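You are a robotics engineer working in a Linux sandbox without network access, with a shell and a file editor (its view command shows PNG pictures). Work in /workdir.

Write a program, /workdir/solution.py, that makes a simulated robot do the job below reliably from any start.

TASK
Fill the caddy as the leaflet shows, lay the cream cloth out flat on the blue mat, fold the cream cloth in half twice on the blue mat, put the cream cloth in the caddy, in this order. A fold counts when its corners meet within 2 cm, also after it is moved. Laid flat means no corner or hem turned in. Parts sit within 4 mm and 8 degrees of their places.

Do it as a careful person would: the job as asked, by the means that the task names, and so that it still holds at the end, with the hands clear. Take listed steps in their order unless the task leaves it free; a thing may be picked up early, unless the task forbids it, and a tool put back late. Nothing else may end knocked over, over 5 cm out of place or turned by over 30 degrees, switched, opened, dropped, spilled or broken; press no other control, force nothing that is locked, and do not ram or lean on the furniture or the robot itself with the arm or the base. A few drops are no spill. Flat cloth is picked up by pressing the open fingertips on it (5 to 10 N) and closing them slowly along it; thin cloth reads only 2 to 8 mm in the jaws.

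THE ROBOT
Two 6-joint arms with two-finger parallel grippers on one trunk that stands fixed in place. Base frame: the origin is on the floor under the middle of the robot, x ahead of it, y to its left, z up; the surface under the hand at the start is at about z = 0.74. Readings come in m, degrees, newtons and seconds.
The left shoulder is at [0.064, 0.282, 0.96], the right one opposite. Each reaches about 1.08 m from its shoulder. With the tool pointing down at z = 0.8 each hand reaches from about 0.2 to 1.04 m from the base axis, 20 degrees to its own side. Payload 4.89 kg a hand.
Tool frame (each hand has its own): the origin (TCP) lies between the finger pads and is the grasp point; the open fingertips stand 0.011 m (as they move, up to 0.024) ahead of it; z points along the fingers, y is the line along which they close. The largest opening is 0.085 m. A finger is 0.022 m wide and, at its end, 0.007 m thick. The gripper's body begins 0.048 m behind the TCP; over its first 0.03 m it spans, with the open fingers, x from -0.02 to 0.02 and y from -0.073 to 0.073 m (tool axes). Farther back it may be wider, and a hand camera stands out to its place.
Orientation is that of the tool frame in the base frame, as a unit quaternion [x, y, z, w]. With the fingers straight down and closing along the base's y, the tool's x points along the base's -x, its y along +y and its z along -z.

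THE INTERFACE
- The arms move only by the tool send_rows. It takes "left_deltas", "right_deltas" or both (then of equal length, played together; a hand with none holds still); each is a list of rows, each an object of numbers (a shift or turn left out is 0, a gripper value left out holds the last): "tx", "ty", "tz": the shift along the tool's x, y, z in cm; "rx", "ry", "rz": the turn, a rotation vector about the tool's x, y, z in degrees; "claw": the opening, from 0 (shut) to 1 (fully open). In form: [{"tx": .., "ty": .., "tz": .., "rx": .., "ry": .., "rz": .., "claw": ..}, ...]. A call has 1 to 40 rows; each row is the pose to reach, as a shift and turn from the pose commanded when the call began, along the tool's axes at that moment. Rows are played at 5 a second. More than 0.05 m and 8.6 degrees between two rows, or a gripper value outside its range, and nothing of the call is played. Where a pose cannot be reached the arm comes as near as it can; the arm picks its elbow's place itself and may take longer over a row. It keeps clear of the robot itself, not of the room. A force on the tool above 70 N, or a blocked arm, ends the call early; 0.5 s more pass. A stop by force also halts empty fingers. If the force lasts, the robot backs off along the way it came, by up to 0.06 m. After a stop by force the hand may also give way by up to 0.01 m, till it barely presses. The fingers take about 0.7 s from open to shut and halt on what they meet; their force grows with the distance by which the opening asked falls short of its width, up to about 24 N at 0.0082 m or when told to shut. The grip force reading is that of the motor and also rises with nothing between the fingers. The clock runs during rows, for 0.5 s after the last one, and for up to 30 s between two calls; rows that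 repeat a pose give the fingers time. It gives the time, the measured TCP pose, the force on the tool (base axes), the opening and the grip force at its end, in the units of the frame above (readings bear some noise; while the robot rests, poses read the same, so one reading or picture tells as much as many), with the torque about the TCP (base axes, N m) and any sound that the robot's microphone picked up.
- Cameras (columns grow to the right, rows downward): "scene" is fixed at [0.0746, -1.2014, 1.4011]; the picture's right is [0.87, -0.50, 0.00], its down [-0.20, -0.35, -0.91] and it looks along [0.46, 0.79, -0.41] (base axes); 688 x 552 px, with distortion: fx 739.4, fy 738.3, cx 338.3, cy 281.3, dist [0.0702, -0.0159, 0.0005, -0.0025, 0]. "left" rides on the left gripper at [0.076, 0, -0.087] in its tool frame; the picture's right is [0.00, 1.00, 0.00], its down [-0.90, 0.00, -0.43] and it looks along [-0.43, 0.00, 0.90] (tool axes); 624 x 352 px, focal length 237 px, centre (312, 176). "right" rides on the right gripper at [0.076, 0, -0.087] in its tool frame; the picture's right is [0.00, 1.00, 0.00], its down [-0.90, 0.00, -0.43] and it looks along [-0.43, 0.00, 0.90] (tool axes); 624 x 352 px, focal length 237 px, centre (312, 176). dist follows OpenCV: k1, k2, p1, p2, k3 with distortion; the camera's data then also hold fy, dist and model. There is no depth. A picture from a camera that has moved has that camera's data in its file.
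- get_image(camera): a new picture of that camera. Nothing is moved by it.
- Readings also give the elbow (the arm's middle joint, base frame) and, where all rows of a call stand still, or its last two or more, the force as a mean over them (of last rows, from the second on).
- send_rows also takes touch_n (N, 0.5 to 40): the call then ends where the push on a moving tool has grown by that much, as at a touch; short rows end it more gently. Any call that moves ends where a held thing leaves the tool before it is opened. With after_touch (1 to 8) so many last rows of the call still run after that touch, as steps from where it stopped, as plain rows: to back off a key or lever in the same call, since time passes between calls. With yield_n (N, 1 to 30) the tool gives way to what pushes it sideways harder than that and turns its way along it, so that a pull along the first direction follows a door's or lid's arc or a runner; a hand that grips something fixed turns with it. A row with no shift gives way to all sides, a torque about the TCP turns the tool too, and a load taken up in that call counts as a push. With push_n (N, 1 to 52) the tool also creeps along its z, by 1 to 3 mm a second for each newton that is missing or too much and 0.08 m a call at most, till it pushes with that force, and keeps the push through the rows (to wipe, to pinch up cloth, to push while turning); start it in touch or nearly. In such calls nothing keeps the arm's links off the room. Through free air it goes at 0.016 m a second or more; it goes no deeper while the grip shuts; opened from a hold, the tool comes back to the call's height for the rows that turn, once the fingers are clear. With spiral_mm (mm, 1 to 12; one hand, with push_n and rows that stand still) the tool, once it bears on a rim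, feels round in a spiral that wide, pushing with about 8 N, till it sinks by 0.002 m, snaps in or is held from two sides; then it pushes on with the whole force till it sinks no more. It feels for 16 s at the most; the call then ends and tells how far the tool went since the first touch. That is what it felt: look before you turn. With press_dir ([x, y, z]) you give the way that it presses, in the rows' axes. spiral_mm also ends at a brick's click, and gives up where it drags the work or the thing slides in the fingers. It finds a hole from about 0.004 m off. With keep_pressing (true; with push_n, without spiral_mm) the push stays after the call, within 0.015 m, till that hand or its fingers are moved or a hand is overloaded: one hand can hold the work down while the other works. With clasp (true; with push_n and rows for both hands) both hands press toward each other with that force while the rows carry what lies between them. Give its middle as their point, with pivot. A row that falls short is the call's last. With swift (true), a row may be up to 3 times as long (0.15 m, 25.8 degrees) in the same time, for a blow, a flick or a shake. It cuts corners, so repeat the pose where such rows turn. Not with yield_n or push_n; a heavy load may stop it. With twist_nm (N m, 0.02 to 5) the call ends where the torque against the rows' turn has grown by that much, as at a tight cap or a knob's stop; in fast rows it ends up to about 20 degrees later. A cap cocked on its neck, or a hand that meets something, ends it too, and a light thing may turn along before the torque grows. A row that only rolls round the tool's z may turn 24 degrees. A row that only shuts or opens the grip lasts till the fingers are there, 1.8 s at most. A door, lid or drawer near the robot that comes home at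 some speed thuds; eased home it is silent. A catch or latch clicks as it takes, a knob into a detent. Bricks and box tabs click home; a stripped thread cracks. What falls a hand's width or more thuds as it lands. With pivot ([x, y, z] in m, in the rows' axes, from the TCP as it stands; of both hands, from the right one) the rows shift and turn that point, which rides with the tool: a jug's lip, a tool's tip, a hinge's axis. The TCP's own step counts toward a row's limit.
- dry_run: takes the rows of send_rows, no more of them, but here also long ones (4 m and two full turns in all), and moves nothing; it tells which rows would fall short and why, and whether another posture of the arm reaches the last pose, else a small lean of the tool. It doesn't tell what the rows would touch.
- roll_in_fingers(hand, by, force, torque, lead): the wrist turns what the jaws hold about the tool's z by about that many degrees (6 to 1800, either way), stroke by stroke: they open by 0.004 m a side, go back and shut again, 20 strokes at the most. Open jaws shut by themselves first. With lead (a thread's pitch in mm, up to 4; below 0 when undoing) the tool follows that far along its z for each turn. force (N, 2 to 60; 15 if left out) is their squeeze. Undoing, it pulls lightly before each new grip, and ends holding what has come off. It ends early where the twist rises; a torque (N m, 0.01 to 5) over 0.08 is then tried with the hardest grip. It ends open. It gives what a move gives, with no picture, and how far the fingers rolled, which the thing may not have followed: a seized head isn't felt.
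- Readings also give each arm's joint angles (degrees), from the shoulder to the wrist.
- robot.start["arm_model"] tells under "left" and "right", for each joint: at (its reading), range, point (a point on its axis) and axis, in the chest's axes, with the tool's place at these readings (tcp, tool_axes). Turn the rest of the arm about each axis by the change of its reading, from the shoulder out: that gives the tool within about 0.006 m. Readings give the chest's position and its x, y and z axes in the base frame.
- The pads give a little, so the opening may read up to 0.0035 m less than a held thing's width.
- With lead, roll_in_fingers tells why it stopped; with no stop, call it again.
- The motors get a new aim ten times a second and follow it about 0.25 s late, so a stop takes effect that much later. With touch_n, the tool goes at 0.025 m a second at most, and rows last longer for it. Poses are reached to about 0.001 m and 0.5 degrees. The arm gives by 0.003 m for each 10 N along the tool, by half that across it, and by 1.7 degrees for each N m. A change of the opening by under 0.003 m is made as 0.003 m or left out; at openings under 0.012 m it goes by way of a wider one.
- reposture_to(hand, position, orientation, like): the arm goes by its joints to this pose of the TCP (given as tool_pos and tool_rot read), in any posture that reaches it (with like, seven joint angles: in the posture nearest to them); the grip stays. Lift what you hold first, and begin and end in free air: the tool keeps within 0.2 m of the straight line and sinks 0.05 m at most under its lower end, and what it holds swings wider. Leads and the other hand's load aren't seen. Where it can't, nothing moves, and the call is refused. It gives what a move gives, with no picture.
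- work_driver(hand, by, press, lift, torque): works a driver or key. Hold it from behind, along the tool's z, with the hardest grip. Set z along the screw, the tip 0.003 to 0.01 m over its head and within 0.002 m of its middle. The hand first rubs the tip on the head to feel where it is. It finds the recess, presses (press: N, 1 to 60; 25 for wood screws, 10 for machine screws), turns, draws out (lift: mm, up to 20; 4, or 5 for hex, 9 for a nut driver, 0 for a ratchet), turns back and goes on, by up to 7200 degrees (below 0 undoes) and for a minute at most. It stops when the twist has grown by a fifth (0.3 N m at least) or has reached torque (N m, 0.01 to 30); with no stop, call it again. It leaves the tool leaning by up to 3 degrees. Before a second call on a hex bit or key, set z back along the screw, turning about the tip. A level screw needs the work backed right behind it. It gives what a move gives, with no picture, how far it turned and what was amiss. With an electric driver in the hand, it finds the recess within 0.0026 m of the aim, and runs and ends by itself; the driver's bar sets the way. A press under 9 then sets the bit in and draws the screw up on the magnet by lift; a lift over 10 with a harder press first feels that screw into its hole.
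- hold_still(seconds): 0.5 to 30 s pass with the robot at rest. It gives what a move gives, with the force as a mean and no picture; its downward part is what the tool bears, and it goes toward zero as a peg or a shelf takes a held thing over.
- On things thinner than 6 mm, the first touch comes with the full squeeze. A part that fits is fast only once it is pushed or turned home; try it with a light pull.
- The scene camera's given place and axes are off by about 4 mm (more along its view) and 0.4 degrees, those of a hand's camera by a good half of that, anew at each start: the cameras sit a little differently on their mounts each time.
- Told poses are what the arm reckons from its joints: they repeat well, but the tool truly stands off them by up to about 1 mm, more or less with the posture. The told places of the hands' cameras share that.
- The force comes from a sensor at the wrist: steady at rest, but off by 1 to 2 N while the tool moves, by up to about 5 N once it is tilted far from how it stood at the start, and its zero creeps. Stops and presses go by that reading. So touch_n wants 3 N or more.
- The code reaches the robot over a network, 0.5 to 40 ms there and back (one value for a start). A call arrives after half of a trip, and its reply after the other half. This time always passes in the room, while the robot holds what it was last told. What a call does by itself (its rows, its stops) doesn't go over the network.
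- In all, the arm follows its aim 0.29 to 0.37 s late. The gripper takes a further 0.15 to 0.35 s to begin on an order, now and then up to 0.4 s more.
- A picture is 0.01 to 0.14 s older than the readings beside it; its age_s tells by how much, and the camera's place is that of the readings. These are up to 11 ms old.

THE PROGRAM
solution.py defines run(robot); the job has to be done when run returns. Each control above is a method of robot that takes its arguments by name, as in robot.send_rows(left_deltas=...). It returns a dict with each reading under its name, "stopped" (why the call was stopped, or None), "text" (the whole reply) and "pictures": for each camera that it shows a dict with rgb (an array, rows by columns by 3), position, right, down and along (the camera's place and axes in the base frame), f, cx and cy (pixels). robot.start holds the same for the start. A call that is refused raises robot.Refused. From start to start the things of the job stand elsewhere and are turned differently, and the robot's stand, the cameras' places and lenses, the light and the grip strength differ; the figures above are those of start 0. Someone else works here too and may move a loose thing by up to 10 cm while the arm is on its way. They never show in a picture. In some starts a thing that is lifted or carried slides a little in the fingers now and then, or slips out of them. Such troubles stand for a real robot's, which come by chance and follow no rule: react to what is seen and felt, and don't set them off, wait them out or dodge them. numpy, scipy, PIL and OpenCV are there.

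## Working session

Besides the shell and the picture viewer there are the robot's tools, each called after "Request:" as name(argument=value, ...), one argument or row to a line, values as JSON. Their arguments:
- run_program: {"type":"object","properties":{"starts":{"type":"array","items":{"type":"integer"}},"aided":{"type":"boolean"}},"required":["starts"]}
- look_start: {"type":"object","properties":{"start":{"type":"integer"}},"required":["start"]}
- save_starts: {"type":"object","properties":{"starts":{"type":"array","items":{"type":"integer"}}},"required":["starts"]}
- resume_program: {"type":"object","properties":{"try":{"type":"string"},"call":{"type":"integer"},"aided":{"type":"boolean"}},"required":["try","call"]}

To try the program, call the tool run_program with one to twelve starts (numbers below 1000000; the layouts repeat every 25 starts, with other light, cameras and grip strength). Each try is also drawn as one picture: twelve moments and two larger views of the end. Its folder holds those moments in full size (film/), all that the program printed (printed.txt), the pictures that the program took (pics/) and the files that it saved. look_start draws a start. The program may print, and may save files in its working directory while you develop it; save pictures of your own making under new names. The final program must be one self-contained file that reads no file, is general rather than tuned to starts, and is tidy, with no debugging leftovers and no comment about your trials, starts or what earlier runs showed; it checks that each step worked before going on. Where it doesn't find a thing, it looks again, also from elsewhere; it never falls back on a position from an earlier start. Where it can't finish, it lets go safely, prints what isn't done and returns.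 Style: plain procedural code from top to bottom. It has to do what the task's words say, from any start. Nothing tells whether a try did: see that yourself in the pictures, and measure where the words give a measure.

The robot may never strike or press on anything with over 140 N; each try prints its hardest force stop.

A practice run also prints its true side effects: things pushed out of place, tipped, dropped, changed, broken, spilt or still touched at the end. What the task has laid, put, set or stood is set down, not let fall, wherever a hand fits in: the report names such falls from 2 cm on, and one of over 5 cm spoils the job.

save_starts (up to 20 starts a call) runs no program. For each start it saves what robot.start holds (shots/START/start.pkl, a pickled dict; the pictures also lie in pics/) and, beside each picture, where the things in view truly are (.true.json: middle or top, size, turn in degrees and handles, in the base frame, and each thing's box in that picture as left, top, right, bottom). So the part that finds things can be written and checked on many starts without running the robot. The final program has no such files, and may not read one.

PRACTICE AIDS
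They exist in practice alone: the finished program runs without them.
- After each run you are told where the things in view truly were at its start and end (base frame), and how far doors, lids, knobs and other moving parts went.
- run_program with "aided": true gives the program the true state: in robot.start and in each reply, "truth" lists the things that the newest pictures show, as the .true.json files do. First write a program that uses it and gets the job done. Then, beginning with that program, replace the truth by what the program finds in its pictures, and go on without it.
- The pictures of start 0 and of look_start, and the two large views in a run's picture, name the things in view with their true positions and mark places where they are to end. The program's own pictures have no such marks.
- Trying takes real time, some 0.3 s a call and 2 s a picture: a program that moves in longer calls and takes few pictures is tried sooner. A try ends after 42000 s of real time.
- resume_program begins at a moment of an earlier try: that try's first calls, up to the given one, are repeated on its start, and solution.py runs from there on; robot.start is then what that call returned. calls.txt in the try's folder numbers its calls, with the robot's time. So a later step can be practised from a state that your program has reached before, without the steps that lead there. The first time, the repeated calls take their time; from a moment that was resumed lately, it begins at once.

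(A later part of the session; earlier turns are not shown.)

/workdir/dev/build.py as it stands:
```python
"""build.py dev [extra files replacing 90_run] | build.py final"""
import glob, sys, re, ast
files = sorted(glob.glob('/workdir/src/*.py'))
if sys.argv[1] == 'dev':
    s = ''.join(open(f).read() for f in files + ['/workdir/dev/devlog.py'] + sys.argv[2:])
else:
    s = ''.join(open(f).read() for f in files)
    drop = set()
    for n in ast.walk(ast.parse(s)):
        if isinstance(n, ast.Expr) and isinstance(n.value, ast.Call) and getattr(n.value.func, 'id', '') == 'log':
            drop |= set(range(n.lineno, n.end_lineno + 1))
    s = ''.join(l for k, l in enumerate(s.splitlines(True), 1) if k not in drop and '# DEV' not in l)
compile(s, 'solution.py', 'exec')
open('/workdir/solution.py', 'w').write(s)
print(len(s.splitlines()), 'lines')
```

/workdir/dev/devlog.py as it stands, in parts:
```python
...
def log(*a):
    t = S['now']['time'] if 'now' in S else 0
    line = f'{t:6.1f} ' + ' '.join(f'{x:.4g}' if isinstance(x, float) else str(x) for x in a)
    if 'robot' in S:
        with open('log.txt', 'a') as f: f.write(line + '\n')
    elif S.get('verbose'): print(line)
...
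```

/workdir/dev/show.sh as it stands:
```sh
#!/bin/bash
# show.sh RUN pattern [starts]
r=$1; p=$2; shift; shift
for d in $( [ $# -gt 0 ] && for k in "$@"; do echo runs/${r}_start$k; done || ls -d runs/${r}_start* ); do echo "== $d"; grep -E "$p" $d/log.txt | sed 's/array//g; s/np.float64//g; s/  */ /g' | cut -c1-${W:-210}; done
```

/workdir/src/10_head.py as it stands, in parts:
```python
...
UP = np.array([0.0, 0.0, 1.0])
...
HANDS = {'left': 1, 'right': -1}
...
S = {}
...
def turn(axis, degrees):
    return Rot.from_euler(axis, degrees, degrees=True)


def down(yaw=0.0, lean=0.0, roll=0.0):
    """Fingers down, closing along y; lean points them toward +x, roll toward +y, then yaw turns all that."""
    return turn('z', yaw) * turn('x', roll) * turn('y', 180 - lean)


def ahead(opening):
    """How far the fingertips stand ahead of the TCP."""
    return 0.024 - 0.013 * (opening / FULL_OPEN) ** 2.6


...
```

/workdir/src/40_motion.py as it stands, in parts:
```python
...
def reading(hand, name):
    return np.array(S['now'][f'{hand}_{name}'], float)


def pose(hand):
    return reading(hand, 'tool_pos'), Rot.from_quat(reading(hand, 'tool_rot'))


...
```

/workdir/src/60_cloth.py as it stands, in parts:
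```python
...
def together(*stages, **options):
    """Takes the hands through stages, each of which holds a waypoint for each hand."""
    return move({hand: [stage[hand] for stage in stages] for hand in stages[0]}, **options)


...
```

View /workdir/runs/046_start18/film.png

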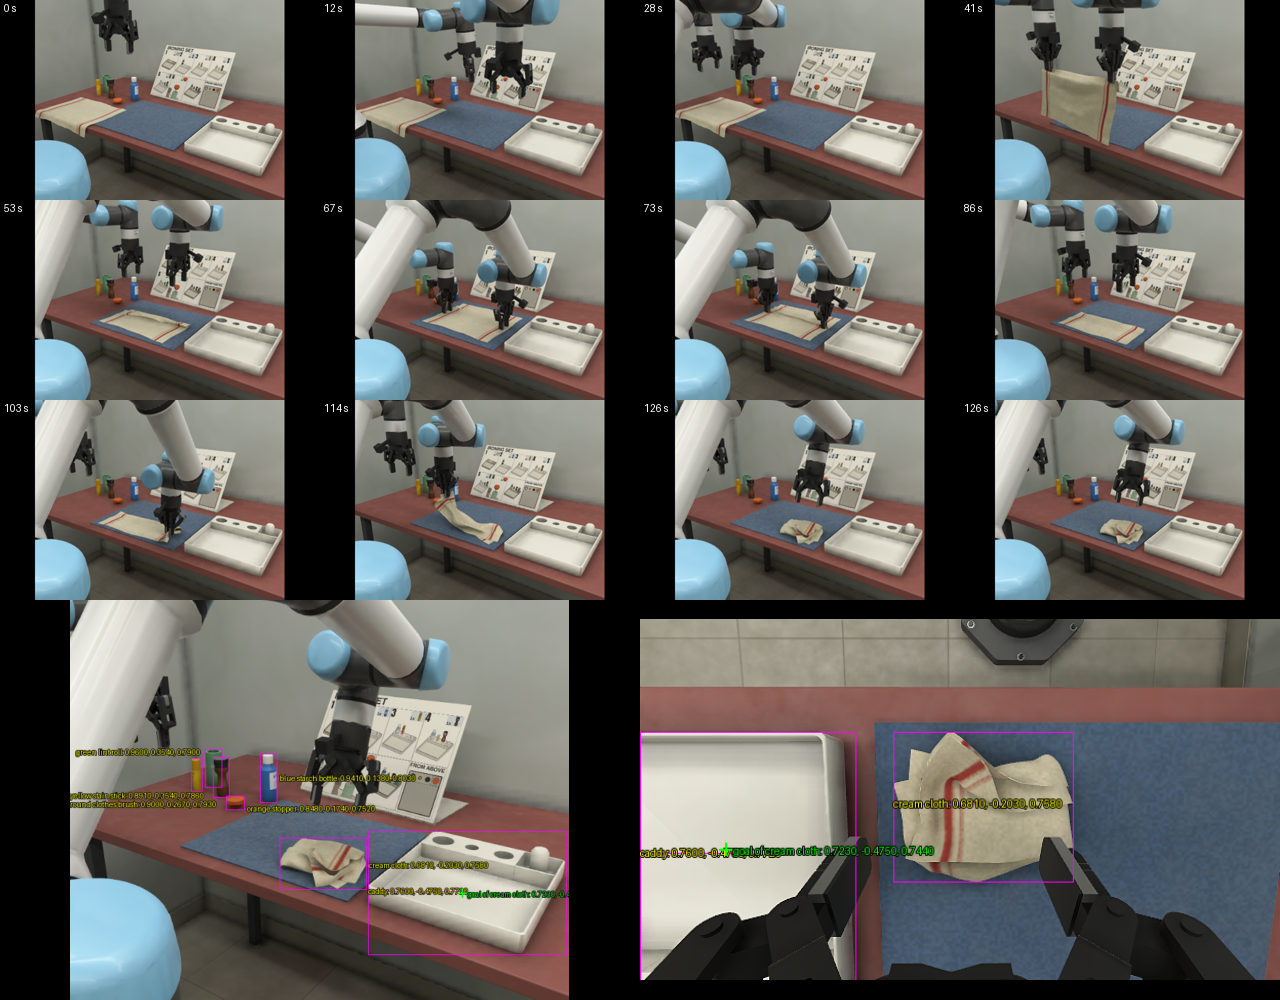

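```bash
cd /workdir; cat dev/f2.sh; for s in 18 45 29 9 43 22; do echo "== $s"; awk '/FOLD2/{f=1} f' runs/045_start$s/log.txt | cut -c1-210 | grep -v lopsided; done
```

```text
#!/bin/bash
r=$1; shift
W=190 dev/show.sh $r 'VARIANT|FOLD2|[79]mm|pinched|mid |laid [0-9.]* [0-9.]* (at|true)|cloth .*(at |PAIRS)|END|gathered|GAVE' "$@" | awk '/==/{p=0;h=0;printf "      %s ",$2} /VARIANT/{$1=$2="";print} /GAVE/{print;next} /FOLD2/{p=1;next} /[79]mm/{if(p)printf "%s",$0; next} p' | sed 's/true.*PAIRS/PAIRS/; s/ \[(\[-0.*//; s/at \[[^]]*\] //; s/top 0.//; s/^ *[0-9]*\.[0-9] / /; s/[(),]//g'
== 18
  86.2 FOLD2
  86.2   plan 0.01281 ['left', 'right'] -0.15 near -0.167 width 0.141
  97.5   7mm [(0.0064, array(0.1)), (0.0045, array(3.8))]
 103.2   pinched [(0.0016, array(23.5)), (0.0045, array(3.5))]
 103.2   mid true [[-160, -149, 1], [-156, -152, 1], [-158, 155, 1], [-160, 169, 1]] open 0.47 top 0.774 PAIRS [-4.  3.] [-2. 14.] [array([-0.1678,  0.    ,  0.0017]), array([-0.0466,  0.0048,  0.0052])]
 107.2   hang at [-150, -166, 10] [[6, -14, 3], [0, -16, -1], [0, 15, 1], [-6, 15, -2]] top 0.928 SPREAD 32 [(0.0016, array(23.4)), (0.0016, array(26.6))]
 112.7   laid 0 0.04 at [-148, -94, 2] [[5, -1, 1], [-2, -2, 1], [7, 3, 0], [-8, 1, -1]] top 0.768 SPREAD 15
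 117.3   hang at [-145, -163, 14] [[14, -12, 1], [3, -15, -1], [-3, 3, 1], [-14, 24, 1]] top 0.933 SPREAD 46 [(0.0016, array(22.6)), (0.0016, array(26.8))]
 123.7   laid 0.004 0.04 at [-146, -94, 2] [[10, -4, 1], [0, -3, 0], [2, 3, 0], [-10, 5, -1]] top 0.769 SPREAD 22
 129.2   hang at [-144, -153, 14] [[13, -11, 0], [4, -11, -2], [-7, 4, 1], [-8, 18, 0]] top 0.932 SPREAD 35 [(0.0016, array(23.5)), (0.0016, array(26.7))]
 134.7   laid 0.003 0.04 at [-145, -93, 2] [[12, -6, -1], [2, -4, 0], [-4, 2, 0], [-11, 8, -1]] top 0.768 SPREAD 26
 143.2   cloth 0.02382 at [-145, -92, 2] [[12, -5, -1], [2, -3, 0], [-4, 2, 0], [-11, 7, -1]] top 0.767 SPREAD 26
 143.2 STOW
 155.8   9mm 0.0061 6.2
 157.2   gathered 0.0045 26.7 at [-137, -56, 2] [[6, 3, 2], [1, -1, 3], [3, -2, -2], [-10, -1, -2]] top 0.772 SPREAD 17
 162.5   over at [-105, -351, 44] [[6, 3, 3], [1, -1, 2], [1, 1, -4], [-7, -2, -2]] top 0.815 SPREAD 15
 164.5   laid 0.0045 27.3 at [-104, -441, 13] [[5, 3, 3], [0, -1, 3], [1, 0, -5], [-8, -3, -2]] top 0.784 SPREAD 15
 170.8   END at [-106, -454, 3] [[8, 1, 2], [2, -2, -1], [2, -1, -2], [-10, 0, -1]] top 0.775 SPREAD 18
== 45
  90.0 FOLD2
  90.0   plan 0.03 ['right', 'left'] -0.07 near -0.168 width 0.142
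 100.3   7mm [(0.0045, array(1.6)), (0.0059, array(6.2))]
 105.9   pinched [(0.0017, array(40.2)), (0.0059, array(6.))]
 105.9   mid true [[-151, -148, 1], [-149, -155, 1], [-151, 155, 1], [-153, 167, 1]] open 0.47 top 0.77 PAIRS [-2.  7.] [-2. 12.] [array([-0.045 ,  0.002 ,  0.0054]), array([-0.1689, -0.0003,  0.0013])]
 109.2   hang at [-140, -80, 12] [[-3, -12, 6], [-6, -11, -2], [1, 9, 0], [7, 13, -5]] top 0.931 SPREAD 29 [(0.0017, array(39.3)), (0.002, array(39.5))]
 114.6   laid 0 0.04 at [-144, -9, 2] [[6, -4, 1], [-2, -5, 0], [10, -1, -1], [-13, 8, -1]] top 0.775 SPREAD 25
 119.2   hang at [-138, -81, 16] [[5, -9, 3], [-7, -13, 3], [-2, 3, -1], [3, 18, -5]] top 0.936 SPREAD 34 [(0.0017, array(40.)), (0.002, array(39.7))]
 124.6   laid 0.004 0.04 at [-142, -9, 1] [[15, -6, 0], [-5, -5, 1], [4, 0, 0], [-13, 9, 0]] top 0.774 SPREAD 32
 129.3   hang at [-134, -85, 16] [[7, -4, 1], [-9, -10, 3], [-4, 4, 0], [5, 12, -5]] top 0.935 SPREAD 27 [(0.0017, array(40.)), (0.002, array(39.7))]
 134.7   laid 0.003 0.04 at [-138, -9, 2] [[16, -8, -1], [-8, -3, 1], [0, 1, -1], [-9, 8, -1]] top 0.774 SPREAD 30
 144.0   cloth 0.02325 at [-138, -10, 2] [[16, -8, -1], [-7, -3, 1], [1, 1, -1], [-8, 8, -1]] top 0.772 SPREAD 29
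 144.0 STOW
 155.9   9mm 0.0048 6.7
 156.9   gathered 0.0036 40.3 at [-129, 19, 9] [[9, 9, -4], [1, 1, 13], [2, 7, -2], [-11, -16, -8]] top 0.783 SPREAD 32
 163.1   over true [[-98, -349, 45], [-107, -359, 60], [-106, -351, 46], [-199, -257, 27]] open 0.28 top 0.813 PAIRS [ 9. 10.] [-93.  94.]
 165.1   laid 0.0031 39.4 true [[-97, -438, 15], [-106, -445, 32], [-104, -440, 17], [-160, -332, 46]] open 0.28 top 0.79 PAIRS [9. 7.] [-56. 108.]
 171.2   END true [[-97, -458, 1], [-116, -463, 3], [-101, -452, 1], [-160, -332, 46]] open 0.3 top 0.79 PAIRS [19.  5.] [-59. 120.]
== 29
  91.0 FOLD2
  91.0   plan 0.03 ['left', 'right'] -0.19 near -0.165 width 0.141
 101.7   7mm [(0.0068, array(1.9)), (0.0068, array(1.2))]
 102.9   pinched [(0.0015, array(25.1)), (0.0015, array(26.))]
 102.9   mid true [[-162, -147, 1], [-158, -151, 1], [-156, 157, 1], [-158, 170, 1]] open 0.47 top 0.769 PAIRS [-4.  4.] [-2. 13.] [array([-0.1665,  0.0001,  0.0019]), array([-0.0442,  0.0047,  0.0053])]
 107.3   hang at [-149, -194, 13] [[5, -19, 3], [3, -19, -2], [-6, 12, -1], [-2, 25, -1]] top 0.931 SPREAD 45 [(0.0015, array(25.1)), (0.0015, array(25.7))]
 112.8   laid 0 0.04 at [-151, -127, 2] [[3, -4, 0], [3, -3, -1], [-2, 5, 0], [-4, 2, -1]] top 0.773 SPREAD 10
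 117.4   hang at [-147, -203, 17] [[6, -17, 2], [7, -17, -2], [-7, 11, 0], [-6, 24, -1]] top 0.932 SPREAD 43 [(0.0015, array(25.)), (0.0015, array(26.1))]
 122.8   laid 0.004 0.04 at [-153, -124, 2] [[6, -5, 0], [5, -2, 0], [-7, 5, -1], [-4, 2, -1]] top 0.772 SPREAD 16
 128.3   hang at [-143, -182, 18] [[5, -19, -1], [5, -19, -3], [-9, 13, 2], [-2, 25, 1]] top 0.933 SPREAD 45 [(0.0015, array(25.3)), (0.0015, array(25.8))]
 134.6   laid 0.003 0.04 at [-149, -124, 2] [[9, -6, 1], [8, -2, 0], [-11, 4, -1], [-4, 4, -1]] top 0.776 SPREAD 22
 143.3   cloth 0.02302 at [-149, -123, 2] [[8, -4, 1], [8, -2, 0], [-11, 3, -1], [-4, 3, -1]] top 0.777 SPREAD 20
 143.3 STOW
 155.1   9mm 0.0088 0.0
 156.3   gathered 0.0048 22.2 at [-144, -88, 11] [[8, 1, -1], [7, 3, -5], [-9, -3, 6], [-5, 0, 0]] top 0.776 SPREAD 20
 161.1   over at [-105, -353, 51] [[7, 1, 0], [6, 4, -4], [-9, -4, 7], [-5, 0, -1]] top 0.815 SPREAD 20
 163.2   laid 0.0044 22.0 at [-107, -442, 21] [[8, 0, -1], [7, 2, -5], [-9, -3, 7], [-5, 0, -1]] top 0.784 SPREAD 21
 169.4   END at [-106, -457, 4] [[9, -4, 1], [7, -1, -2], [-8, -2, 2], [-9, 6, 0]] top 0.775 SPREAD 21
== 9
  91.1 FOLD2
  91.1   plan 0.03 ['left', 'right'] -0.11 near -0.17 width 0.143
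 101.7   7mm [(0.0068, array(0.7)), (0.0077, array(3.6))]
 103.0   pinched [(0.0015, array(33.9)), (0.0015, array(27.9))]
 103.0   mid true [[-148, -146, 1], [-145, -156, 1], [-153, 153, 1], [-151, 166, 1]] open 0.46 top 0.773 PAIRS [-3. 10.] [ 2. 13.] [array([-0.1706, -0.0025,  0.0017]), array([-0.0461, -0.002 ,  0.0054])]
 106.6   hang at [-147, -110, 13] [[10, -22, 2], [-1, -5, -3], [-4, 9, 0], [-6, 17, 0]] top 0.931 SPREAD 42 [(0.0015, array(34.)), (0.0015, array(28.5))]
 112.0   laid 0 0.04 at [-142, -52, 2] [[16, -8, 0], [-5, -4, 0], [-2, 6, -1], [-11, 8, -1]] top 0.774 SPREAD 31
 117.4   hang at [-143, -111, 14] [[30, -8, -5], [0, -9, -2], [-10, 6, 0], [-21, 10, 9]] top 0.933 SPREAD 56 [(0.0015, array(34.2)), (0.0015, array(28.4))]
 123.7   laid 0.004 0.04 at [-140, -53, 2] [[25, -11, -1], [-5, -3, 0], [-6, 3, 0], [-16, 10, -1]] top 0.774 SPREAD 46
 128.3   hang at [-139, -128, 16] [[27, -7, -5], [1, -11, 0], [-10, 6, -1], [-19, 13, 7]] top 0.934 SPREAD 52 [(0.0015, array(34.8)), (0.0015, array(28.3))]
 133.8   laid 0.003 0.04 at [-140, -51, 1] [[28, -15, 0], [-5, -4, 0], [-8, 6, 1], [-15, 12, 0]] top 0.773 SPREAD 51
 142.3   cloth 0.02479 at [-140, -51, 1] [[28, -14, 0], [-4, -4, 0], [-8, 6, 1], [-15, 12, 0]] top 0.773 SPREAD 50
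== 43
  96.7 FOLD2
  96.7   plan 0.01109 ['left', 'right'] -0.15 near -0.165 width 0.141
 108.1   7mm [(0.0068, array(2.1)), (0.0076, array(1.9))]
 109.4   pinched [(0.0016, array(22.9)), (0.0048, array(28.))]
 109.4   mid true [[-157, -149, 1], [-153, -156, 1], [-155, 150, 1], [-159, 171, 1]] open 0.49 top 0.768 PAIRS [-4.  7.] [-4. 21.] [array([-0.1665, -0.0016,  0.0017]), array([-0.0443, -0.0021,  0.0048])]
 113.5   hang at [-151, -154, 13] [[-19, -12, 15], [6, -16, -3], [2, 5, 1], [13, 23, -12]] top 0.928 SPREAD 54 [(0.0016, array(22.7)), (0.0024, array(21.6))]
 119.0   laid 0 0.04 at [-148, -92, 2] [[-16, 8, -1], [3, -2, 2], [4, 2, 0], [7, -9, -1]] top 0.777 SPREAD 29
 123.7   hang at [-150, -159, 17] [[-15, -3, 11], [5, -11, -2], [2, -1, 0], [6, 14, -10]] top 0.931 SPREAD 34 [(0.0016, array(23.1)), (0.0024, array(21.3))]
 129.2   laid 0.004 0.04 at [-146, -94, 2] [[-10, 5, -1], [2, 0, 1], [3, 3, 0], [5, -7, -1]] top 0.768 SPREAD 19
 133.9   hang at [-149, -159, 18] [[-15, -8, 11], [6, -12, -1], [1, 3, -1], [7, 17, -10]] top 0.932 SPREAD 39 [(0.0016, array(23.1)), (0.0024, array(21.8))]
 139.5   laid 0.003 0.04 at [-144, -92, 2] [[-8, 4, 0], [2, 1, 1], [2, 2, 0], [3, -6, -1]] top 0.768 SPREAD 15
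 148.4   cloth 0.02315 at [-145, -92, 3] [[-8, 4, -1], [3, -1, 1], [3, 2, 0], [4, -6, -2]] top 0.767 SPREAD 16
 148.4 STOW
 159.7   9mm 0.0104 4.6
 161.6   gathered 0.0088 29.6 at [-128, -69, 12] [[-6, -9, 1], [2, -4, -3], [2, 1, -2], [3, 11, 5]] top 0.774 SPREAD 22
 166.9   over true [[-101, -375, 44], [-102, -371, 39], [-117, -316, 2], [-186, -212, -3]] open 0.32 top 0.812 PAIRS [ 1. -4.] [-69. 104.]
 169.1   laid 0.0084 29.9 true [[-100, -466, 20], [-104, -461, 13], [-116, -319, 2], [-175, -219, -3]] open 0.36 top 0.797 PAIRS [ 4. -5.] [-59. 100.]
 175.5   END true [[-113, -475, 2], [-108, -469, 2], [-116, -319, 2], [-175, -219, -3]] open 0.37 top 0.796 PAIRS [-5. -6.] [-59. 100.]
== 22
  91.6 FOLD2
  91.6   plan 0.03 ['left', 'right'] -0.17 near -0.169 width 0.143
 101.4   7mm [(0.0053, array(1.6)), (0.006, array(1.7))]
 102.6   pinched [(0.0016, array(28.7)), (0.0016, array(28.4))]
 102.6   mid true [[-157, -153, 1], [-154, -159, 1], [-159, 153, 1], [-161, 169, 1]] open 0.48 top 0.77 PAIRS [-3.  6.] [-2. 16.] [array([-0.1709, -0.0003,  0.0012]), array([-0.0451, -0.0002,  0.0051])]
 106.9   hang at [-155, -178, 10] [[5, -10, 3], [3, -10, -2], [3, 13, 1], [-9, 8, 0]] top 0.927 SPREAD 23 [(0.0016, array(29.3)), (0.0016, array(28.7))]
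 112.4   laid 0 0.04 at [-155, -114, 2] [[3, -2, 1], [1, -3, 0], [10, 3, -1], [-12, 3, -1]] top 0.769 SPREAD 22
 117.1   hang at [-149, -182, 16] [[11, -10, 2], [7, -10, -2], [-3, 5, 0], [-15, 16, 0]] top 0.929 SPREAD 37 [(0.0016, array(29.)), (0.0016, array(28.))]
 122.6   laid 0.004 0.04 at [-151, -115, 2] [[10, -3, 1], [4, -3, 1], [-1, 2, 0], [-14, 5, -1]] top 0.768 SPREAD 25
 127.4   hang at [-143, -170, 15] [[15, -13, 1], [7, -13, -2], [-7, 8, 0], [-16, 18, 0]] top 0.93 SPREAD 44 [(0.0016, array(28.6)), (0.0016, array(28.7))]
 132.9   laid 0.003 0.04 at [-148, -114, 2] [[10, -4, 1], [3, -4, 0], [-1, 1, 0], [-13, 6, -1]] top 0.768 SPREAD 25
 141.5   cloth 0.02354 at [-148, -113, 2] [[10, -4, 1], [3, -3, 1], [-1, 1, 0], [-13, 5, -1]] top 0.772 SPREAD 25
 141.5 STOW
 152.7   9mm 0.0084 8.7
 158.3   gathered 0.0084 8.5 at [-140, -79, 15] [[6, 1, -5], [4, 0, 0], [-2, 0, -1], [-10, -2, 6]] top 0.776 SPREAD 20
 163.4   over at [-107, -348, 50] [[8, 0, 0], [4, 2, 9], [2, -4, 1], [-16, 1, -8]] top 0.816 SPREAD 26
 165.5   laid 0.004 28.9 at [-105, -437, 20] [[8, 0, 0], [4, 3, 9], [2, -4, 2], [-16, 0, -9]] top 0.785 SPREAD 27
 171.6   END at [-103, -459, 2] [[9, -6, 0], [2, 1, 0], [0, 2, 0], [-13, 4, 0]] top 0.772 SPREAD 24
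```

```bash
cd /workdir
cat src/20_vision.py src/35_findcloth.py
```

```text
# ---------------------------------------------------------------- pictures

def colour_maps(rgb):
    """For each colour, how likely each pixel is to have it. Table and mat tell the cast and the exposure."""
    logs = np.log(cv2.GaussianBlur(rgb, (0, 0), 0.8) + 4)
    tint = np.dstack([logs[..., 0] - logs[..., 1], logs[..., 2] - logs[..., 1], logs.mean(-1)])
    cast = np.vstack([tint[::3, ::3].reshape(-1, 3) - COLOURS[name][0] for name in ('table', 'mat')])
    cast = cast[np.hypot(cast[:, 0], cast[:, 1]) < 0.13]
    tint -= np.median(cast, 0) if len(cast) > 300 else (0, 0, 4.3)
    like = {name: (1 + (((tint - np.float32(mean)) / np.float32(spread)) ** 2).sum(-1) / 8) ** -5 / np.prod(spread)
            for name, (mean, spread) in COLOURS.items()}
    total = sum(like.values()) + 0.02
    return {name: (value / total).astype(np.float32) for name, value in like.items()}, tint


def clear_of_fingers(pic, opening):
    """1 where the picture is not hidden by the hand's own fingers, else 0."""
    rows, columns = pic['rgb'].shape[:2]
    tip = np.array([0.011 - 0.076, opening / 2, ahead(opening) + 0.087])
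    depth = tip @ (-0.43, 0, 0.90)
    u, v = pic['f'] * tip[1] / depth, pic['cy'] + pic['f'] * (tip @ (-0.90, 0, -0.43)) / depth
    mask = np.ones((rows, columns), np.float32)
    for side in (-1, 1):
        finger = [(u - 6, v - 9), (u + 26, v - 9), (u + 52, v + 26), (u + 112, v + 38), (columns / 2, rows - 12),
                  (columns / 2, rows), (0, rows), (0, rows - 24), (u - 6, rows - 24)]
        cv2.fillPoly(mask, [np.int32([(pic['cx'] + side * a, b) for a, b in finger])], 0)
    return mask


def prepared(raw, opening, mount):
    """A camera's picture with what is derived from it; mount corrects the camera's place and axes."""
    rgb = np.asarray(raw['rgb'], np.float32)
    pic = dict(rgb=rgb, f=raw['f'], cx=raw['cx'] - 0.5, cy=raw['cy'] - 0.5, position=np.array(raw['position']),
               axes=Rot.from_matrix(np.array([raw['right'], raw['down'], raw['along']]).T).as_matrix())
    pic['smooth'] = cv2.GaussianBlur(rgb, (0, 0), 0.7)
    du, dv = (cv2.Sobel(pic['smooth'], -1, *order) / 8 for order in ((1, 0), (0, 1)))
    edges = np.dstack([(du * du - dv * dv).sum(-1), 2 * (du * dv).sum(-1)])
    pic['edges'] = cv2.GaussianBlur(edges / ((du * du + dv * dv).sum(-1, keepdims=True) + 30), (0, 0), 0.7)
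    pic['maps'], pic['tint'] = colour_maps(rgb)
    pic['clear'] = clear_of_fingers(pic, opening)
    return remounted(pic, mount)


def remounted(pic, mount):
    return dict(pic, position=pic['position'] + pic['axes'] @ mount[:3],
                axes=pic['axes'] @ Rot.from_rotvec(mount[3:]).as_matrix())


def project(pic, points):
    d = (points - pic['position']) @ pic['axes']
    return d[..., :2] * (pic['f'] / np.maximum(d[..., 2:], 1e-3)) + (pic['cx'], pic['cy'])


def back_project(pic, uv, z):
    uv = np.asarray(uv, float)
    rays = np.concatenate([uv - (pic['cx'], pic['cy']), np.full_like(uv[..., :1], pic['f'])], -1) @ pic['axes'].T
    return pic['position'] + rays * (z - pic['position'][2]) / np.minimum(rays[..., 2:], -1e-3)


def sample(image, uv):
    """The image's values at an array of pixel places with two leading axes; 0 outside the picture."""
    return cv2.remap(image, np.clip(uv, -9, 9999).astype(np.float32), None, cv2.INTER_LINEAR)


def edge_scores(pic, segments, shifts):
    """For each shift, the share of the segments that then lie along an edge in the picture."""
    ends = project(pic, segments)
    along = ends[:, 1] - ends[:, 0]
    u, v = (along / np.maximum(np.linalg.norm(along, axis=1, keepdims=True), 1e-6)).T
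    edges = sample(pic['edges'] * pic['clear'][..., None], project(pic, segments.mean(1) + shifts[:, None]))
    return (edges[..., 0] * (v * v - u * u) - 2 * edges[..., 1] * u * v).mean(1)


def edge_offsets(pic, uv, normals, reach):
    """How far along its normal the clearest edge lies from each pixel place, and how far to trust it."""
    steps = np.arange(-reach - 1, reach + 1.1, 0.5)
    lines = uv[:, None] + normals[:, None] * steps[:, None]
    colours = sample(pic['smooth'], lines)
    change = np.linalg.norm(colours[:, 2:] - colours[:, :-2], axis=-1)
    best = 1 + np.argmax((change * np.exp(-0.5 * (steps[1:-1] / reach) ** 2))[:, 1:-1], 1)
    before, peak, after = (change[np.arange(len(uv)), best + k] for k in (-1, 0, 1))
    offsets = steps[best + 1] + 0.25 * (before - after) / np.minimum(before - 2 * peak + after, -1e-6)
    seen = (sample(pic['clear'], lines).min(1) > 0.99) & (peak >= np.maximum(before, after))
    return np.where(seen, offsets, 0), np.clip(peak / 10, 0, 1) * seen


def fit_edges(pics, outline, place, rot, slack, pivot=None, frame=Rot.identity(), mount_slack=(0, 0), reach=5):
    """Moves a model until its outline lies on the pictures' edges.

    outline(pic, place, rot) gives short segments in the model's own axes. slack holds the shifts (m) and
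    turns (degrees) to be expected along the frame's axes, mount_slack those of the camera on its mount.
    Gives the place, the rotation, the camera's correction and the share of the outline that fits."""
    scale = np.r_[slack[:3], np.radians(slack[3:]), [mount_slack[0]] * 3, [np.radians(mount_slack[1])] * 3]
    pivot = place if pivot is None else pivot

    def moved(x):
        step = x * scale
        twist = Rot.from_rotvec(frame.apply(step[3:6]))
        return pivot + twist.apply(place - pivot) + frame.apply(step[:3]), twist * rot, step[6:]

    def misses(x):
        p, r, mount = moved(x)
        return np.concatenate([((project(remounted(pic, mount), p + r.apply(points)) - uv) * normals).sum(1)
                               for pic, points, uv, normals in found])

    x, trust = np.zeros(12), np.zeros(0)
    for width in (reach, (reach + 2) / 2, 2, 2):
        p, r, mount = moved(x)
        found, trusts = [], []
        for pic in pics:
            view = remounted(pic, mount)
            segments = outline(view, p, r)
            ends = project(view, p + segments @ r.as_matrix().T)
            along = ends[:, 1] - ends[:, 0]
            normals = along[:, ::-1] * (1, -1) / np.maximum(np.linalg.norm(along, axis=1, keepdims=True), 1e-6)
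            offsets, sure = edge_offsets(view, ends.mean(1), normals, width)
            shown = sample(view['clear'], ends.mean(1)[None])[0] > 0.99
            found.append((pic, segments.mean(1)[shown], (ends.mean(1) + normals * offsets[:, None])[shown],
                          normals[shown]))
            trusts.append(sure[shown])
        trust = np.concatenate(trusts)
        if trust.sum() < 10:
            return place, rot, np.zeros(6), 0.0
        for _ in range(3):
            weights = np.sqrt(trust / (1 + (misses(x) / (0.25 * width)) ** 2))
            x = least_squares(lambda y: np.r_[misses(y) * weights, y], x, method='lm', max_nfev=40).x
    return *moved(x), float(np.mean((np.abs(misses(x)) < 1) & (trust > 0.2)))


# ---------------------------------------------------------------- finding the mat, the leaflet and the caddy

def segments_of(points):
    return np.stack([points[:-1], points[1:]], 1)


def circle(middle, radius, count=48):
    angles = np.linspace(0, 2 * np.pi, count + 1)
    return np.asarray(middle) + radius * np.stack([np.cos(angles), np.sin(angles), 0 * angles], 1)


def rectangle_sides(half, z, inset):
    """The four sides as (outward normal, points along it)."""
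    sides = []
    for k in (0, 1):
        for sign in (-1, 1):
            normal, along = np.eye(3)[k] * sign, np.eye(3)[1 - k]
            run = np.linspace(inset - half[1 - k], half[1 - k] - inset, 40)
            sides.append((normal, normal * half[k] + along * run[:, None] + UP * z))
    return sides


def best_match(pic, evidence, points, wanted, places, yaws):
    """The place and yaw at which the evidence (-1 to 1) under the points best agrees with what is wanted."""
    evidence = cv2.GaussianBlur(evidence * pic['clear'], (0, 0), 1.0)
    scores = np.array([sample(evidence, project(pic, places[:, None] + turn('z', yaw).apply(points))) @ wanted
                       for yaw in yaws]) / np.abs(wanted).sum()
    k, i = np.unravel_index(np.argmax(scores), scores.shape)
    return places[i], turn('z', yaws[k]), scores[k, i]


def border_points(half, z, gap):
    sides = rectangle_sides(half, z, 0.015)
    inner, outer = (np.vstack([run[::4] + normal * shift for normal, run in sides]) for shift in (-gap, gap))
    return np.vstack([inner, outer]), np.r_[np.ones(len(inner)), -np.ones(len(outer))]


def mat_outline(pic, place, rot):
    return np.vstack([segments_of(run) for _, run in rectangle_sides(MAT_HALF, 0, 0.01)])


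def find_mat(pic):
    """The middle of the mat's top, or None."""
    places = grid(np.arange(0.45, 0.95, 0.004), np.arange(-0.35, 0.3, 0.004), [MAT_Z]).reshape(-1, 3)
    place, rot, score = best_match(pic, 2 * pic['maps']['mat'] - 1, *border_points(MAT_HALF, 0, 0.005), places, [0])
    place, _, _, share = fit_edges([pic], mat_outline, place, rot, (0.005, 0.005, 0, 0, 0, 0))
    return place if score > 0.4 and share > 0.4 else None


def find_leaflet(pic):
    """The middle of the leaflet's lower edge and its rotation, or None."""
    up_the_face = LEAFLET_SLOPE * np.linspace(0.01, 0.15, 8)[:, None]
    lower, sides = np.outer(np.linspace(-0.2, 0.2, 21), (0, 1, 0)), []
    for sign in (-1, 1):
        sides.append([up_the_face + (0, sign * (LEAFLET_HALF + gap), 0) for gap in (-0.006, 0.01)])
    inner = np.vstack([lower + LEAFLET_SLOPE * 0.006] + [side[0] for side in sides])
    outer = np.vstack([lower - (0.008, 0, 0)] + [side[1] for side in sides])
    places = at(S['mat'], TABLE_Z) + grid(np.arange(0.16, 0.36, 0.004), np.arange(-0.35, 0.25, 0.006), [0]).reshape(-1, 3)
    evidence = 1 - 2 * (pic['maps']['table'] + pic['maps']['mat'])
    place, rot, score = best_match(pic, evidence, np.vstack([inner, outer]),
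                                   np.r_[np.ones(len(inner)), -np.ones(len(outer))], places, np.arange(-30, 31, 2))
    return (place, rot) if score > 0.4 else None


def from_leaflet(points):
    """How far the nearest of the points is from the leaflet and its stand; below 0 inside."""
    place, rot = S['leaflet']
    x, y, z = rot.inv().apply(points - place).T
    return np.max([z * LEAFLET_SLOPE[0] - x * LEAFLET_SLOPE[2], np.abs(y) - LEAFLET_HALF, z - 0.265], 0).min()


def caddy_outline(pic, place, rot):
    """The rims of the empty holes, the bare peg, and the walls' edges that stand out against the table."""
    eye = rot.inv().apply(pic['position'] - place)
    lines = [circle(middle, radius) for middle, radius in HOLES[S['filled']:]]
    if S['filled'] <= len(HOLES):
        lines.append(circle(PEG + UP * PEG_Z, 0.011))
        toward = (eye - PEG) * (1, 1, 0)
        if np.linalg.norm(toward) > 0.04:
            spread = np.degrees(np.arccos(PEG_RADIUS / np.linalg.norm(toward)))
            lines += [PEG + turn('z', angle).apply(unit(toward)) * PEG_RADIUS + np.outer(np.linspace(0.025, 0.057, 13), UP)
                      for angle in (-spread, spread)]
    lines += [run - UP * RIM_Z * (normal @ (eye - run[0]) > 0)
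              for normal, run in rectangle_sides(CADDY_HALF + 0.0002, RIM_Z, 0.015)]
    return np.vstack([segments_of(line) for line in lines])


def find_caddy(pic, near, span, yaws):
    """The caddy's place and rotation within span of a point, or None."""
    points, wanted = border_points(CADDY_HALF, RIM_Z, 0.006)
    evidence = 1 - 2 * (pic['maps']['table'] + pic['maps']['mat'])
    place, rot = at(near, TABLE_Z), turn('z', np.mean(yaws))
    for step, reach, turns in ((0.006, span, yaws), (0.002, 0.008, None)):
        steps = np.arange(-reach, reach + 1e-6, step)
        turns = heading(rot.apply((1, 0, 0))) + np.arange(-3, 4) if turns is None else turns
        place, rot, score = best_match(pic, evidence, points, wanted, place + grid(steps, steps, [0]).reshape(-1, 3),
                                       turns)
    place, rot, _, share = fit_edges([pic], caddy_outline, place, rot, (0.005, 0.005, 0, 0, 0, 2), reach=7)
    return (place, rot) if score > 0.2 and share > 0.55 else None




# ---------------------------------------------------------------- finding the cloth

def cloth_outline(*pics):
    """The outline of the cloth on the table and the mat, as points a millimetre apart; None if it isn't seen.

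    Each place is judged from the nearest camera that sees it."""
    points = S['mat'] + grid(np.arange(-0.215, 0.3, 0.001), np.arange(-0.23, 0.62, 0.001), [0.001])[:, :, 0]
    covers, distances = [], []
    for pic in pics:
        uv = project(pic, points)
        maps = {name: sample(values * pic['clear'], uv) for name, values in pic['maps'].items()}
        stripes = maps['table'] + maps['orange'] + maps['brown'] + 0.5 * maps['white']
        covers.append(maps['cloth'] + stripes * on_mat(points, -0.003))
        distances.append(np.linalg.norm(points - pic['position'], axis=-1) + (sample(pic['clear'], uv) < 0.99))
    cover = np.choose(np.argmin(distances, 0), covers)
    mask = cv2.morphologyEx(np.uint8(cover > 0.5), cv2.MORPH_OPEN, np.ones((3, 3)))
    mask = cv2.morphologyEx(mask, cv2.MORPH_CLOSE, cv2.getStructuringElement(cv2.MORPH_ELLIPSE, (25, 25)))
    contours, _ = cv2.findContours(mask, cv2.RETR_EXTERNAL, cv2.CHAIN_APPROX_NONE)
    contour = max(contours, key=cv2.contourArea, default=None)
    if contour is None or cv2.contourArea(contour) < 5000:
        return None
    return points[contour[:, 0, 1], contour[:, 0, 0], :2]


def area_of(outline):
    return cv2.contourArea(np.float32(outline))


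def corners_of(outline):
    """The near right, far right, far left and near left corner of an outline."""
    slant = (cv2.minAreaRect(np.float32(outline))[2] + 45) % 90 - 45
    diagonals = turn('z', slant).apply([(-1, -1, 0), (1, -1, 0), (1, 1, 0), (-1, 1, 0)])[:, :2]
    return np.array([outline[reach > reach.max() - 0.0008].mean(0) for reach in diagonals @ outline.T])


def edge_at(outline, point, direction):
    """The outermost place at which a line from a point in some direction meets the outline."""
    along, across = (outline - point) @ direction, (outline - point) @ (-direction[1], direction[0])
    return point + direction * along[np.abs(across) < max(0.003, np.abs(across).min() + 0.001)].max()
```

```bash
cd /workdir; cat > dev/z2.py <<'E'

def pair(x, y, z, spread, lean, toe, opening):
    out = {}
    for hand, side in HANDS.items():
        rot = turn('y', -lean) * turn('x', -side * toe) * down(-90 * side)
        out[hand] = (np.array([x, y + side * spread / 2, z]) - rot.apply(UP * ahead(opening)), rot, opening)
    return out

def run(robot):
    S.clear()
    S.update(robot=robot, now=robot.start, mount={hand: np.zeros(6) for hand in HANDS}, parts={}, filled=0)
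    S['mat'] = np.array([t for t in robot.start['truth'] if t['name'] == 'blue mat'][0]['top'])
    e = S['mat'][0] - 0.22
    y = np.clip(0, S['mat'][1] - 0.1, S['mat'][1] + 0.1)
    for toe in (12, 6, 0):
        try:
            together(pair(e, y, 0.92, 0.3, 0, toe, 0.04), pair(e, y, 0.85, 0.135, 0, toe, 0.04))
            log('vertical ok', toe)
            for lean in (30, 45, 55, 65, 75):
                together(pair(e - 0.03, y, 0.80, 0.135, lean, toe, 0.04), pair(e - 0.03, y, 0.74, 0.135, lean, toe, 0.04))
                log('ok', toe, lean, reading('left', 'joint angles'), reading('right', 'joint angles'), reading('left', 'contact_force'), S['now']['text'][-200:] if 'near' in S['now']['text'] else '')
                if toe == 12 and lean == 65: robot.get_image(camera='scene'); robot.get_image(camera='left')
        except Trouble as t:
            log('fail', toe, t)
        together({h: (pose(h)[0] + (0, 0.05 * s, 0.08), None, None) for h, s in HANDS.items()})
E
python3 dev/build.py dev dev/z2.py
```

```text
1425 lines
```

Request:
run_program(
  starts=[22,18,17,24],
  aided=true,
)

```text
start 22: the program crashed; ended at 10 s after 5 calls; force stops 0; side effects: none; picture: runs/047_start22/film.png
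truly, at the start (base frame, m): blue starch bottle middle [0.719, 0.116, 0.803], turned -119.0 degrees; yellow stain stick middle [0.725, 0.19, 0.786], turned -103.0 degrees; round clothes brush middle [0.732, 0.266, 0.793], turned 7.0 degrees; green lint roll middle [0.911, 0.003, 0.79], turned 108.0 degrees; orange stopper middle [0.818, 0.143, 0.752], turned -146.0 degrees; cream cloth middle [0.53, 0.192, 0.74], its own corners [[0.394, 0.366, 0.717], [0.391, 0.026, 0.73], [0.669, 0.022, 0.745], [0.664, 0.364, 0.741]], 100% lying open; blue mat top [0.625, -0.155, 0.744], turned -90.0 degrees; caddy top [0.573, -0.525, 0.744], turned -90.0 degrees; caddy middle [0.61, -0.525, 0.772], turned -90.0 degrees
truly, at the end (base frame, m): blue starch bottle middle [0.719, 0.116, 0.803], turned -119.0 degrees; yellow stain stick middle [0.725, 0.19, 0.786], turned -103.0 degrees; round clothes brush middle [0.732, 0.266, 0.793], turned 7.0 degrees; green lint roll middle [0.911, 0.003, 0.79], turned 108.0 degrees; orange stopper middle [0.818, 0.143, 0.752], turned -146.0 degrees; cream cloth middle [0.53, 0.192, 0.74], its own corners [[0.394, 0.366, 0.717], [0.391, 0.026, 0.73], [0.669, 0.022, 0.745], [0.664, 0.364, 0.741]], 100% lying open; blue mat top [0.625, -0.155, 0.744], turned -90.0 degrees; caddy top [0.573, -0.525, 0.744], turned -90.0 degrees
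Traceback (most recent call last):
  File "solution.py", line 1425, in run
    together({h: (pose(h)[0] + (0, 0.05 * s, 0.08), None, None) for h, s in HANDS.items()})
    ~~~~~~~~^^^^^^^^^^^^^^^^^^^^^^^^^^^^^^^^^^^^^^^^^^^^^^^^^^^^^^^^^^^^^^^^^^^^^^^^^^^^^^^
  File "solution.py", line 1113, in together
    return move({hand: [stage[hand] for stage in stages] for hand in stages[0]}, **options)
  File "solution.py", line 602, in move
    raise Trouble(f'the {hand} hand fell short of its goal')
<run_path>.Trouble: the left hand fell short of its goal

start 18: the program ran to its end; ended at 36 s after 22 calls; force stops 0; side effects: none; picture: runs/047_start18/film.png
truly, at the start (base frame, m): blue starch bottle middle [0.941, 0.138, 0.803], turned 56.0 degrees; yellow stain stick middle [0.891, 0.354, 0.786], turned -137.0 degrees; round clothes brush middle [0.9, 0.267, 0.793], turned 124.0 degrees; green lint roll middle [0.96, 0.354, 0.79], turned 3.0 degrees; orange stopper middle [0.848, 0.174, 0.752], turned -172.0 degrees; cream cloth middle [0.667, 0.247, 0.739], its own corners [[0.544, 0.43, 0.715], [0.547, 0.09, 0.698], [0.795, 0.07, 0.745], [0.809, 0.411, 0.741]], 96% lying open; blue mat top [0.775, -0.105, 0.744], turned -90.0 degrees; caddy top [0.723, -0.475, 0.744], turned -90.0 degrees
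truly, at the end (base frame, m): blue starch bottle middle [0.941, 0.138, 0.803], turned 56.0 degrees; yellow stain stick middle [0.891, 0.354, 0.786], turned -137.0 degrees; round clothes brush middle [0.9, 0.267, 0.793], turned 124.0 degrees; green lint roll middle [0.96, 0.354, 0.79], turned 3.0 degrees; orange stopper middle [0.848, 0.174, 0.752], turned -172.0 degrees; cream cloth middle [0.667, 0.247, 0.739], its own corners [[0.544, 0.43, 0.715], [0.547, 0.09, 0.698], [0.795, 0.07, 0.745], [0.809, 0.411, 0.741]], 96% lying open; blue mat top [0.775, -0.105, 0.744], turned -90.0 degrees; caddy top [0.723, -0.475, 0.744], turned -90.0 degrees

start 17: the program ran to its end; ended at 28 s after 15 calls; force stops 0; side effects: none; picture: runs/047_start17/film.png
truly, at the start (base frame, m): blue starch bottle middle [0.802, 0.309, 0.803], turned -172.0 degrees; yellow stain stick middle [0.894, 0.201, 0.786], turned -50.0 degrees; round clothes brush middle [0.726, 0.41, 0.793], turned 76.0 degrees; green lint roll middle [0.984, 0.277, 0.79], turned -79.0 degrees; orange stopper middle [0.809, 0.492, 0.752], turned 43.0 degrees; cream cloth middle [0.567, 0.41, 0.739], its own corners [[0.444, 0.597, 0.721], [0.445, 0.26, 0.693], [0.688, 0.229, 0.745], [0.715, 0.568, 0.741]], 96% lying open; blue mat top [0.675, 0.045, 0.744], turned -90.0 degrees; caddy top [0.623, -0.325, 0.744], turned -90.0 degrees; caddy middle [0.66, -0.325, 0.772], turned -90.0 degrees
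truly, at the end (base frame, m): blue starch bottle middle [0.802, 0.309, 0.803], turned -172.0 degrees; yellow stain stick middle [0.894, 0.201, 0.786], turned -50.0 degrees; round clothes brush middle [0.726, 0.41, 0.793], turned 76.0 degrees; green lint roll middle [0.984, 0.277, 0.79], turned -79.0 degrees; orange stopper middle [0.809, 0.492, 0.752], turned 43.0 degrees; cream cloth middle [0.567, 0.41, 0.739], its own corners [[0.444, 0.597, 0.721], [0.445, 0.26, 0.693], [0.688, 0.229, 0.745], [0.715, 0.568, 0.741]], 96% lying open; blue mat top [0.675, 0.045, 0.744], turned -90.0 degrees; caddy top [0.623, -0.325, 0.744], turned -90.0 degrees; caddy middle [0.66, -0.325, 0.772], turned -90.0 degrees

start 24: the program ran to its end; ended at 29 s after 15 calls; force stops 0; side effects: none; picture: runs/047_start24/film.png
truly, at the start (base frame, m): blue starch bottle middle [0.932, 0.24, 0.803], turned 47.0 degrees; yellow stain stick middle [0.76, 0.444, 0.786], turned -107.0 degrees; round clothes brush middle [0.804, 0.33, 0.793], turned 12.0 degrees; green lint roll middle [0.706, 0.348, 0.79], turned 78.0 degrees; orange stopper middle [0.713, 0.207, 0.752], turned 122.0 degrees; cream cloth middle [0.515, 0.294, 0.738], its own corners [[0.396, 0.469, 0.701], [0.395, 0.129, 0.704], [0.651, 0.123, 0.745], [0.648, 0.465, 0.741]], 95% lying open; blue mat top [0.625, -0.055, 0.744], turned -90.0 degrees; caddy top [0.573, -0.425, 0.744], turned -90.0 degrees; caddy middle [0.61, -0.425, 0.772], turned -90.0 degrees; leaflet middle [0.95, -0.187, 0.873], turned -85.0 degrees
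truly, at the end (base frame, m): blue starch bottle middle [0.932, 0.24, 0.803], turned 47.0 degrees; yellow stain stick middle [0.76, 0.444, 0.786], turned -107.0 degrees; round clothes brush middle [0.804, 0.33, 0.793], turned 12.0 degrees; green lint roll middle [0.706, 0.348, 0.79], turned 78.0 degrees; orange stopper middle [0.713, 0.207, 0.752], turned 122.0 degrees; cream cloth middle [0.515, 0.294, 0.738], its own corners [[0.396, 0.469, 0.701], [0.395, 0.129, 0.704], [0.651, 0.123, 0.745], [0.648, 0.465, 0.741]], 95% lying open; blue mat top [0.625, -0.055, 0.744], turned -90.0 degrees; caddy top [0.573, -0.425, 0.744], turned -90.0 degrees; caddy middle [0.61, -0.425, 0.772], turned -90.0 degrees
```

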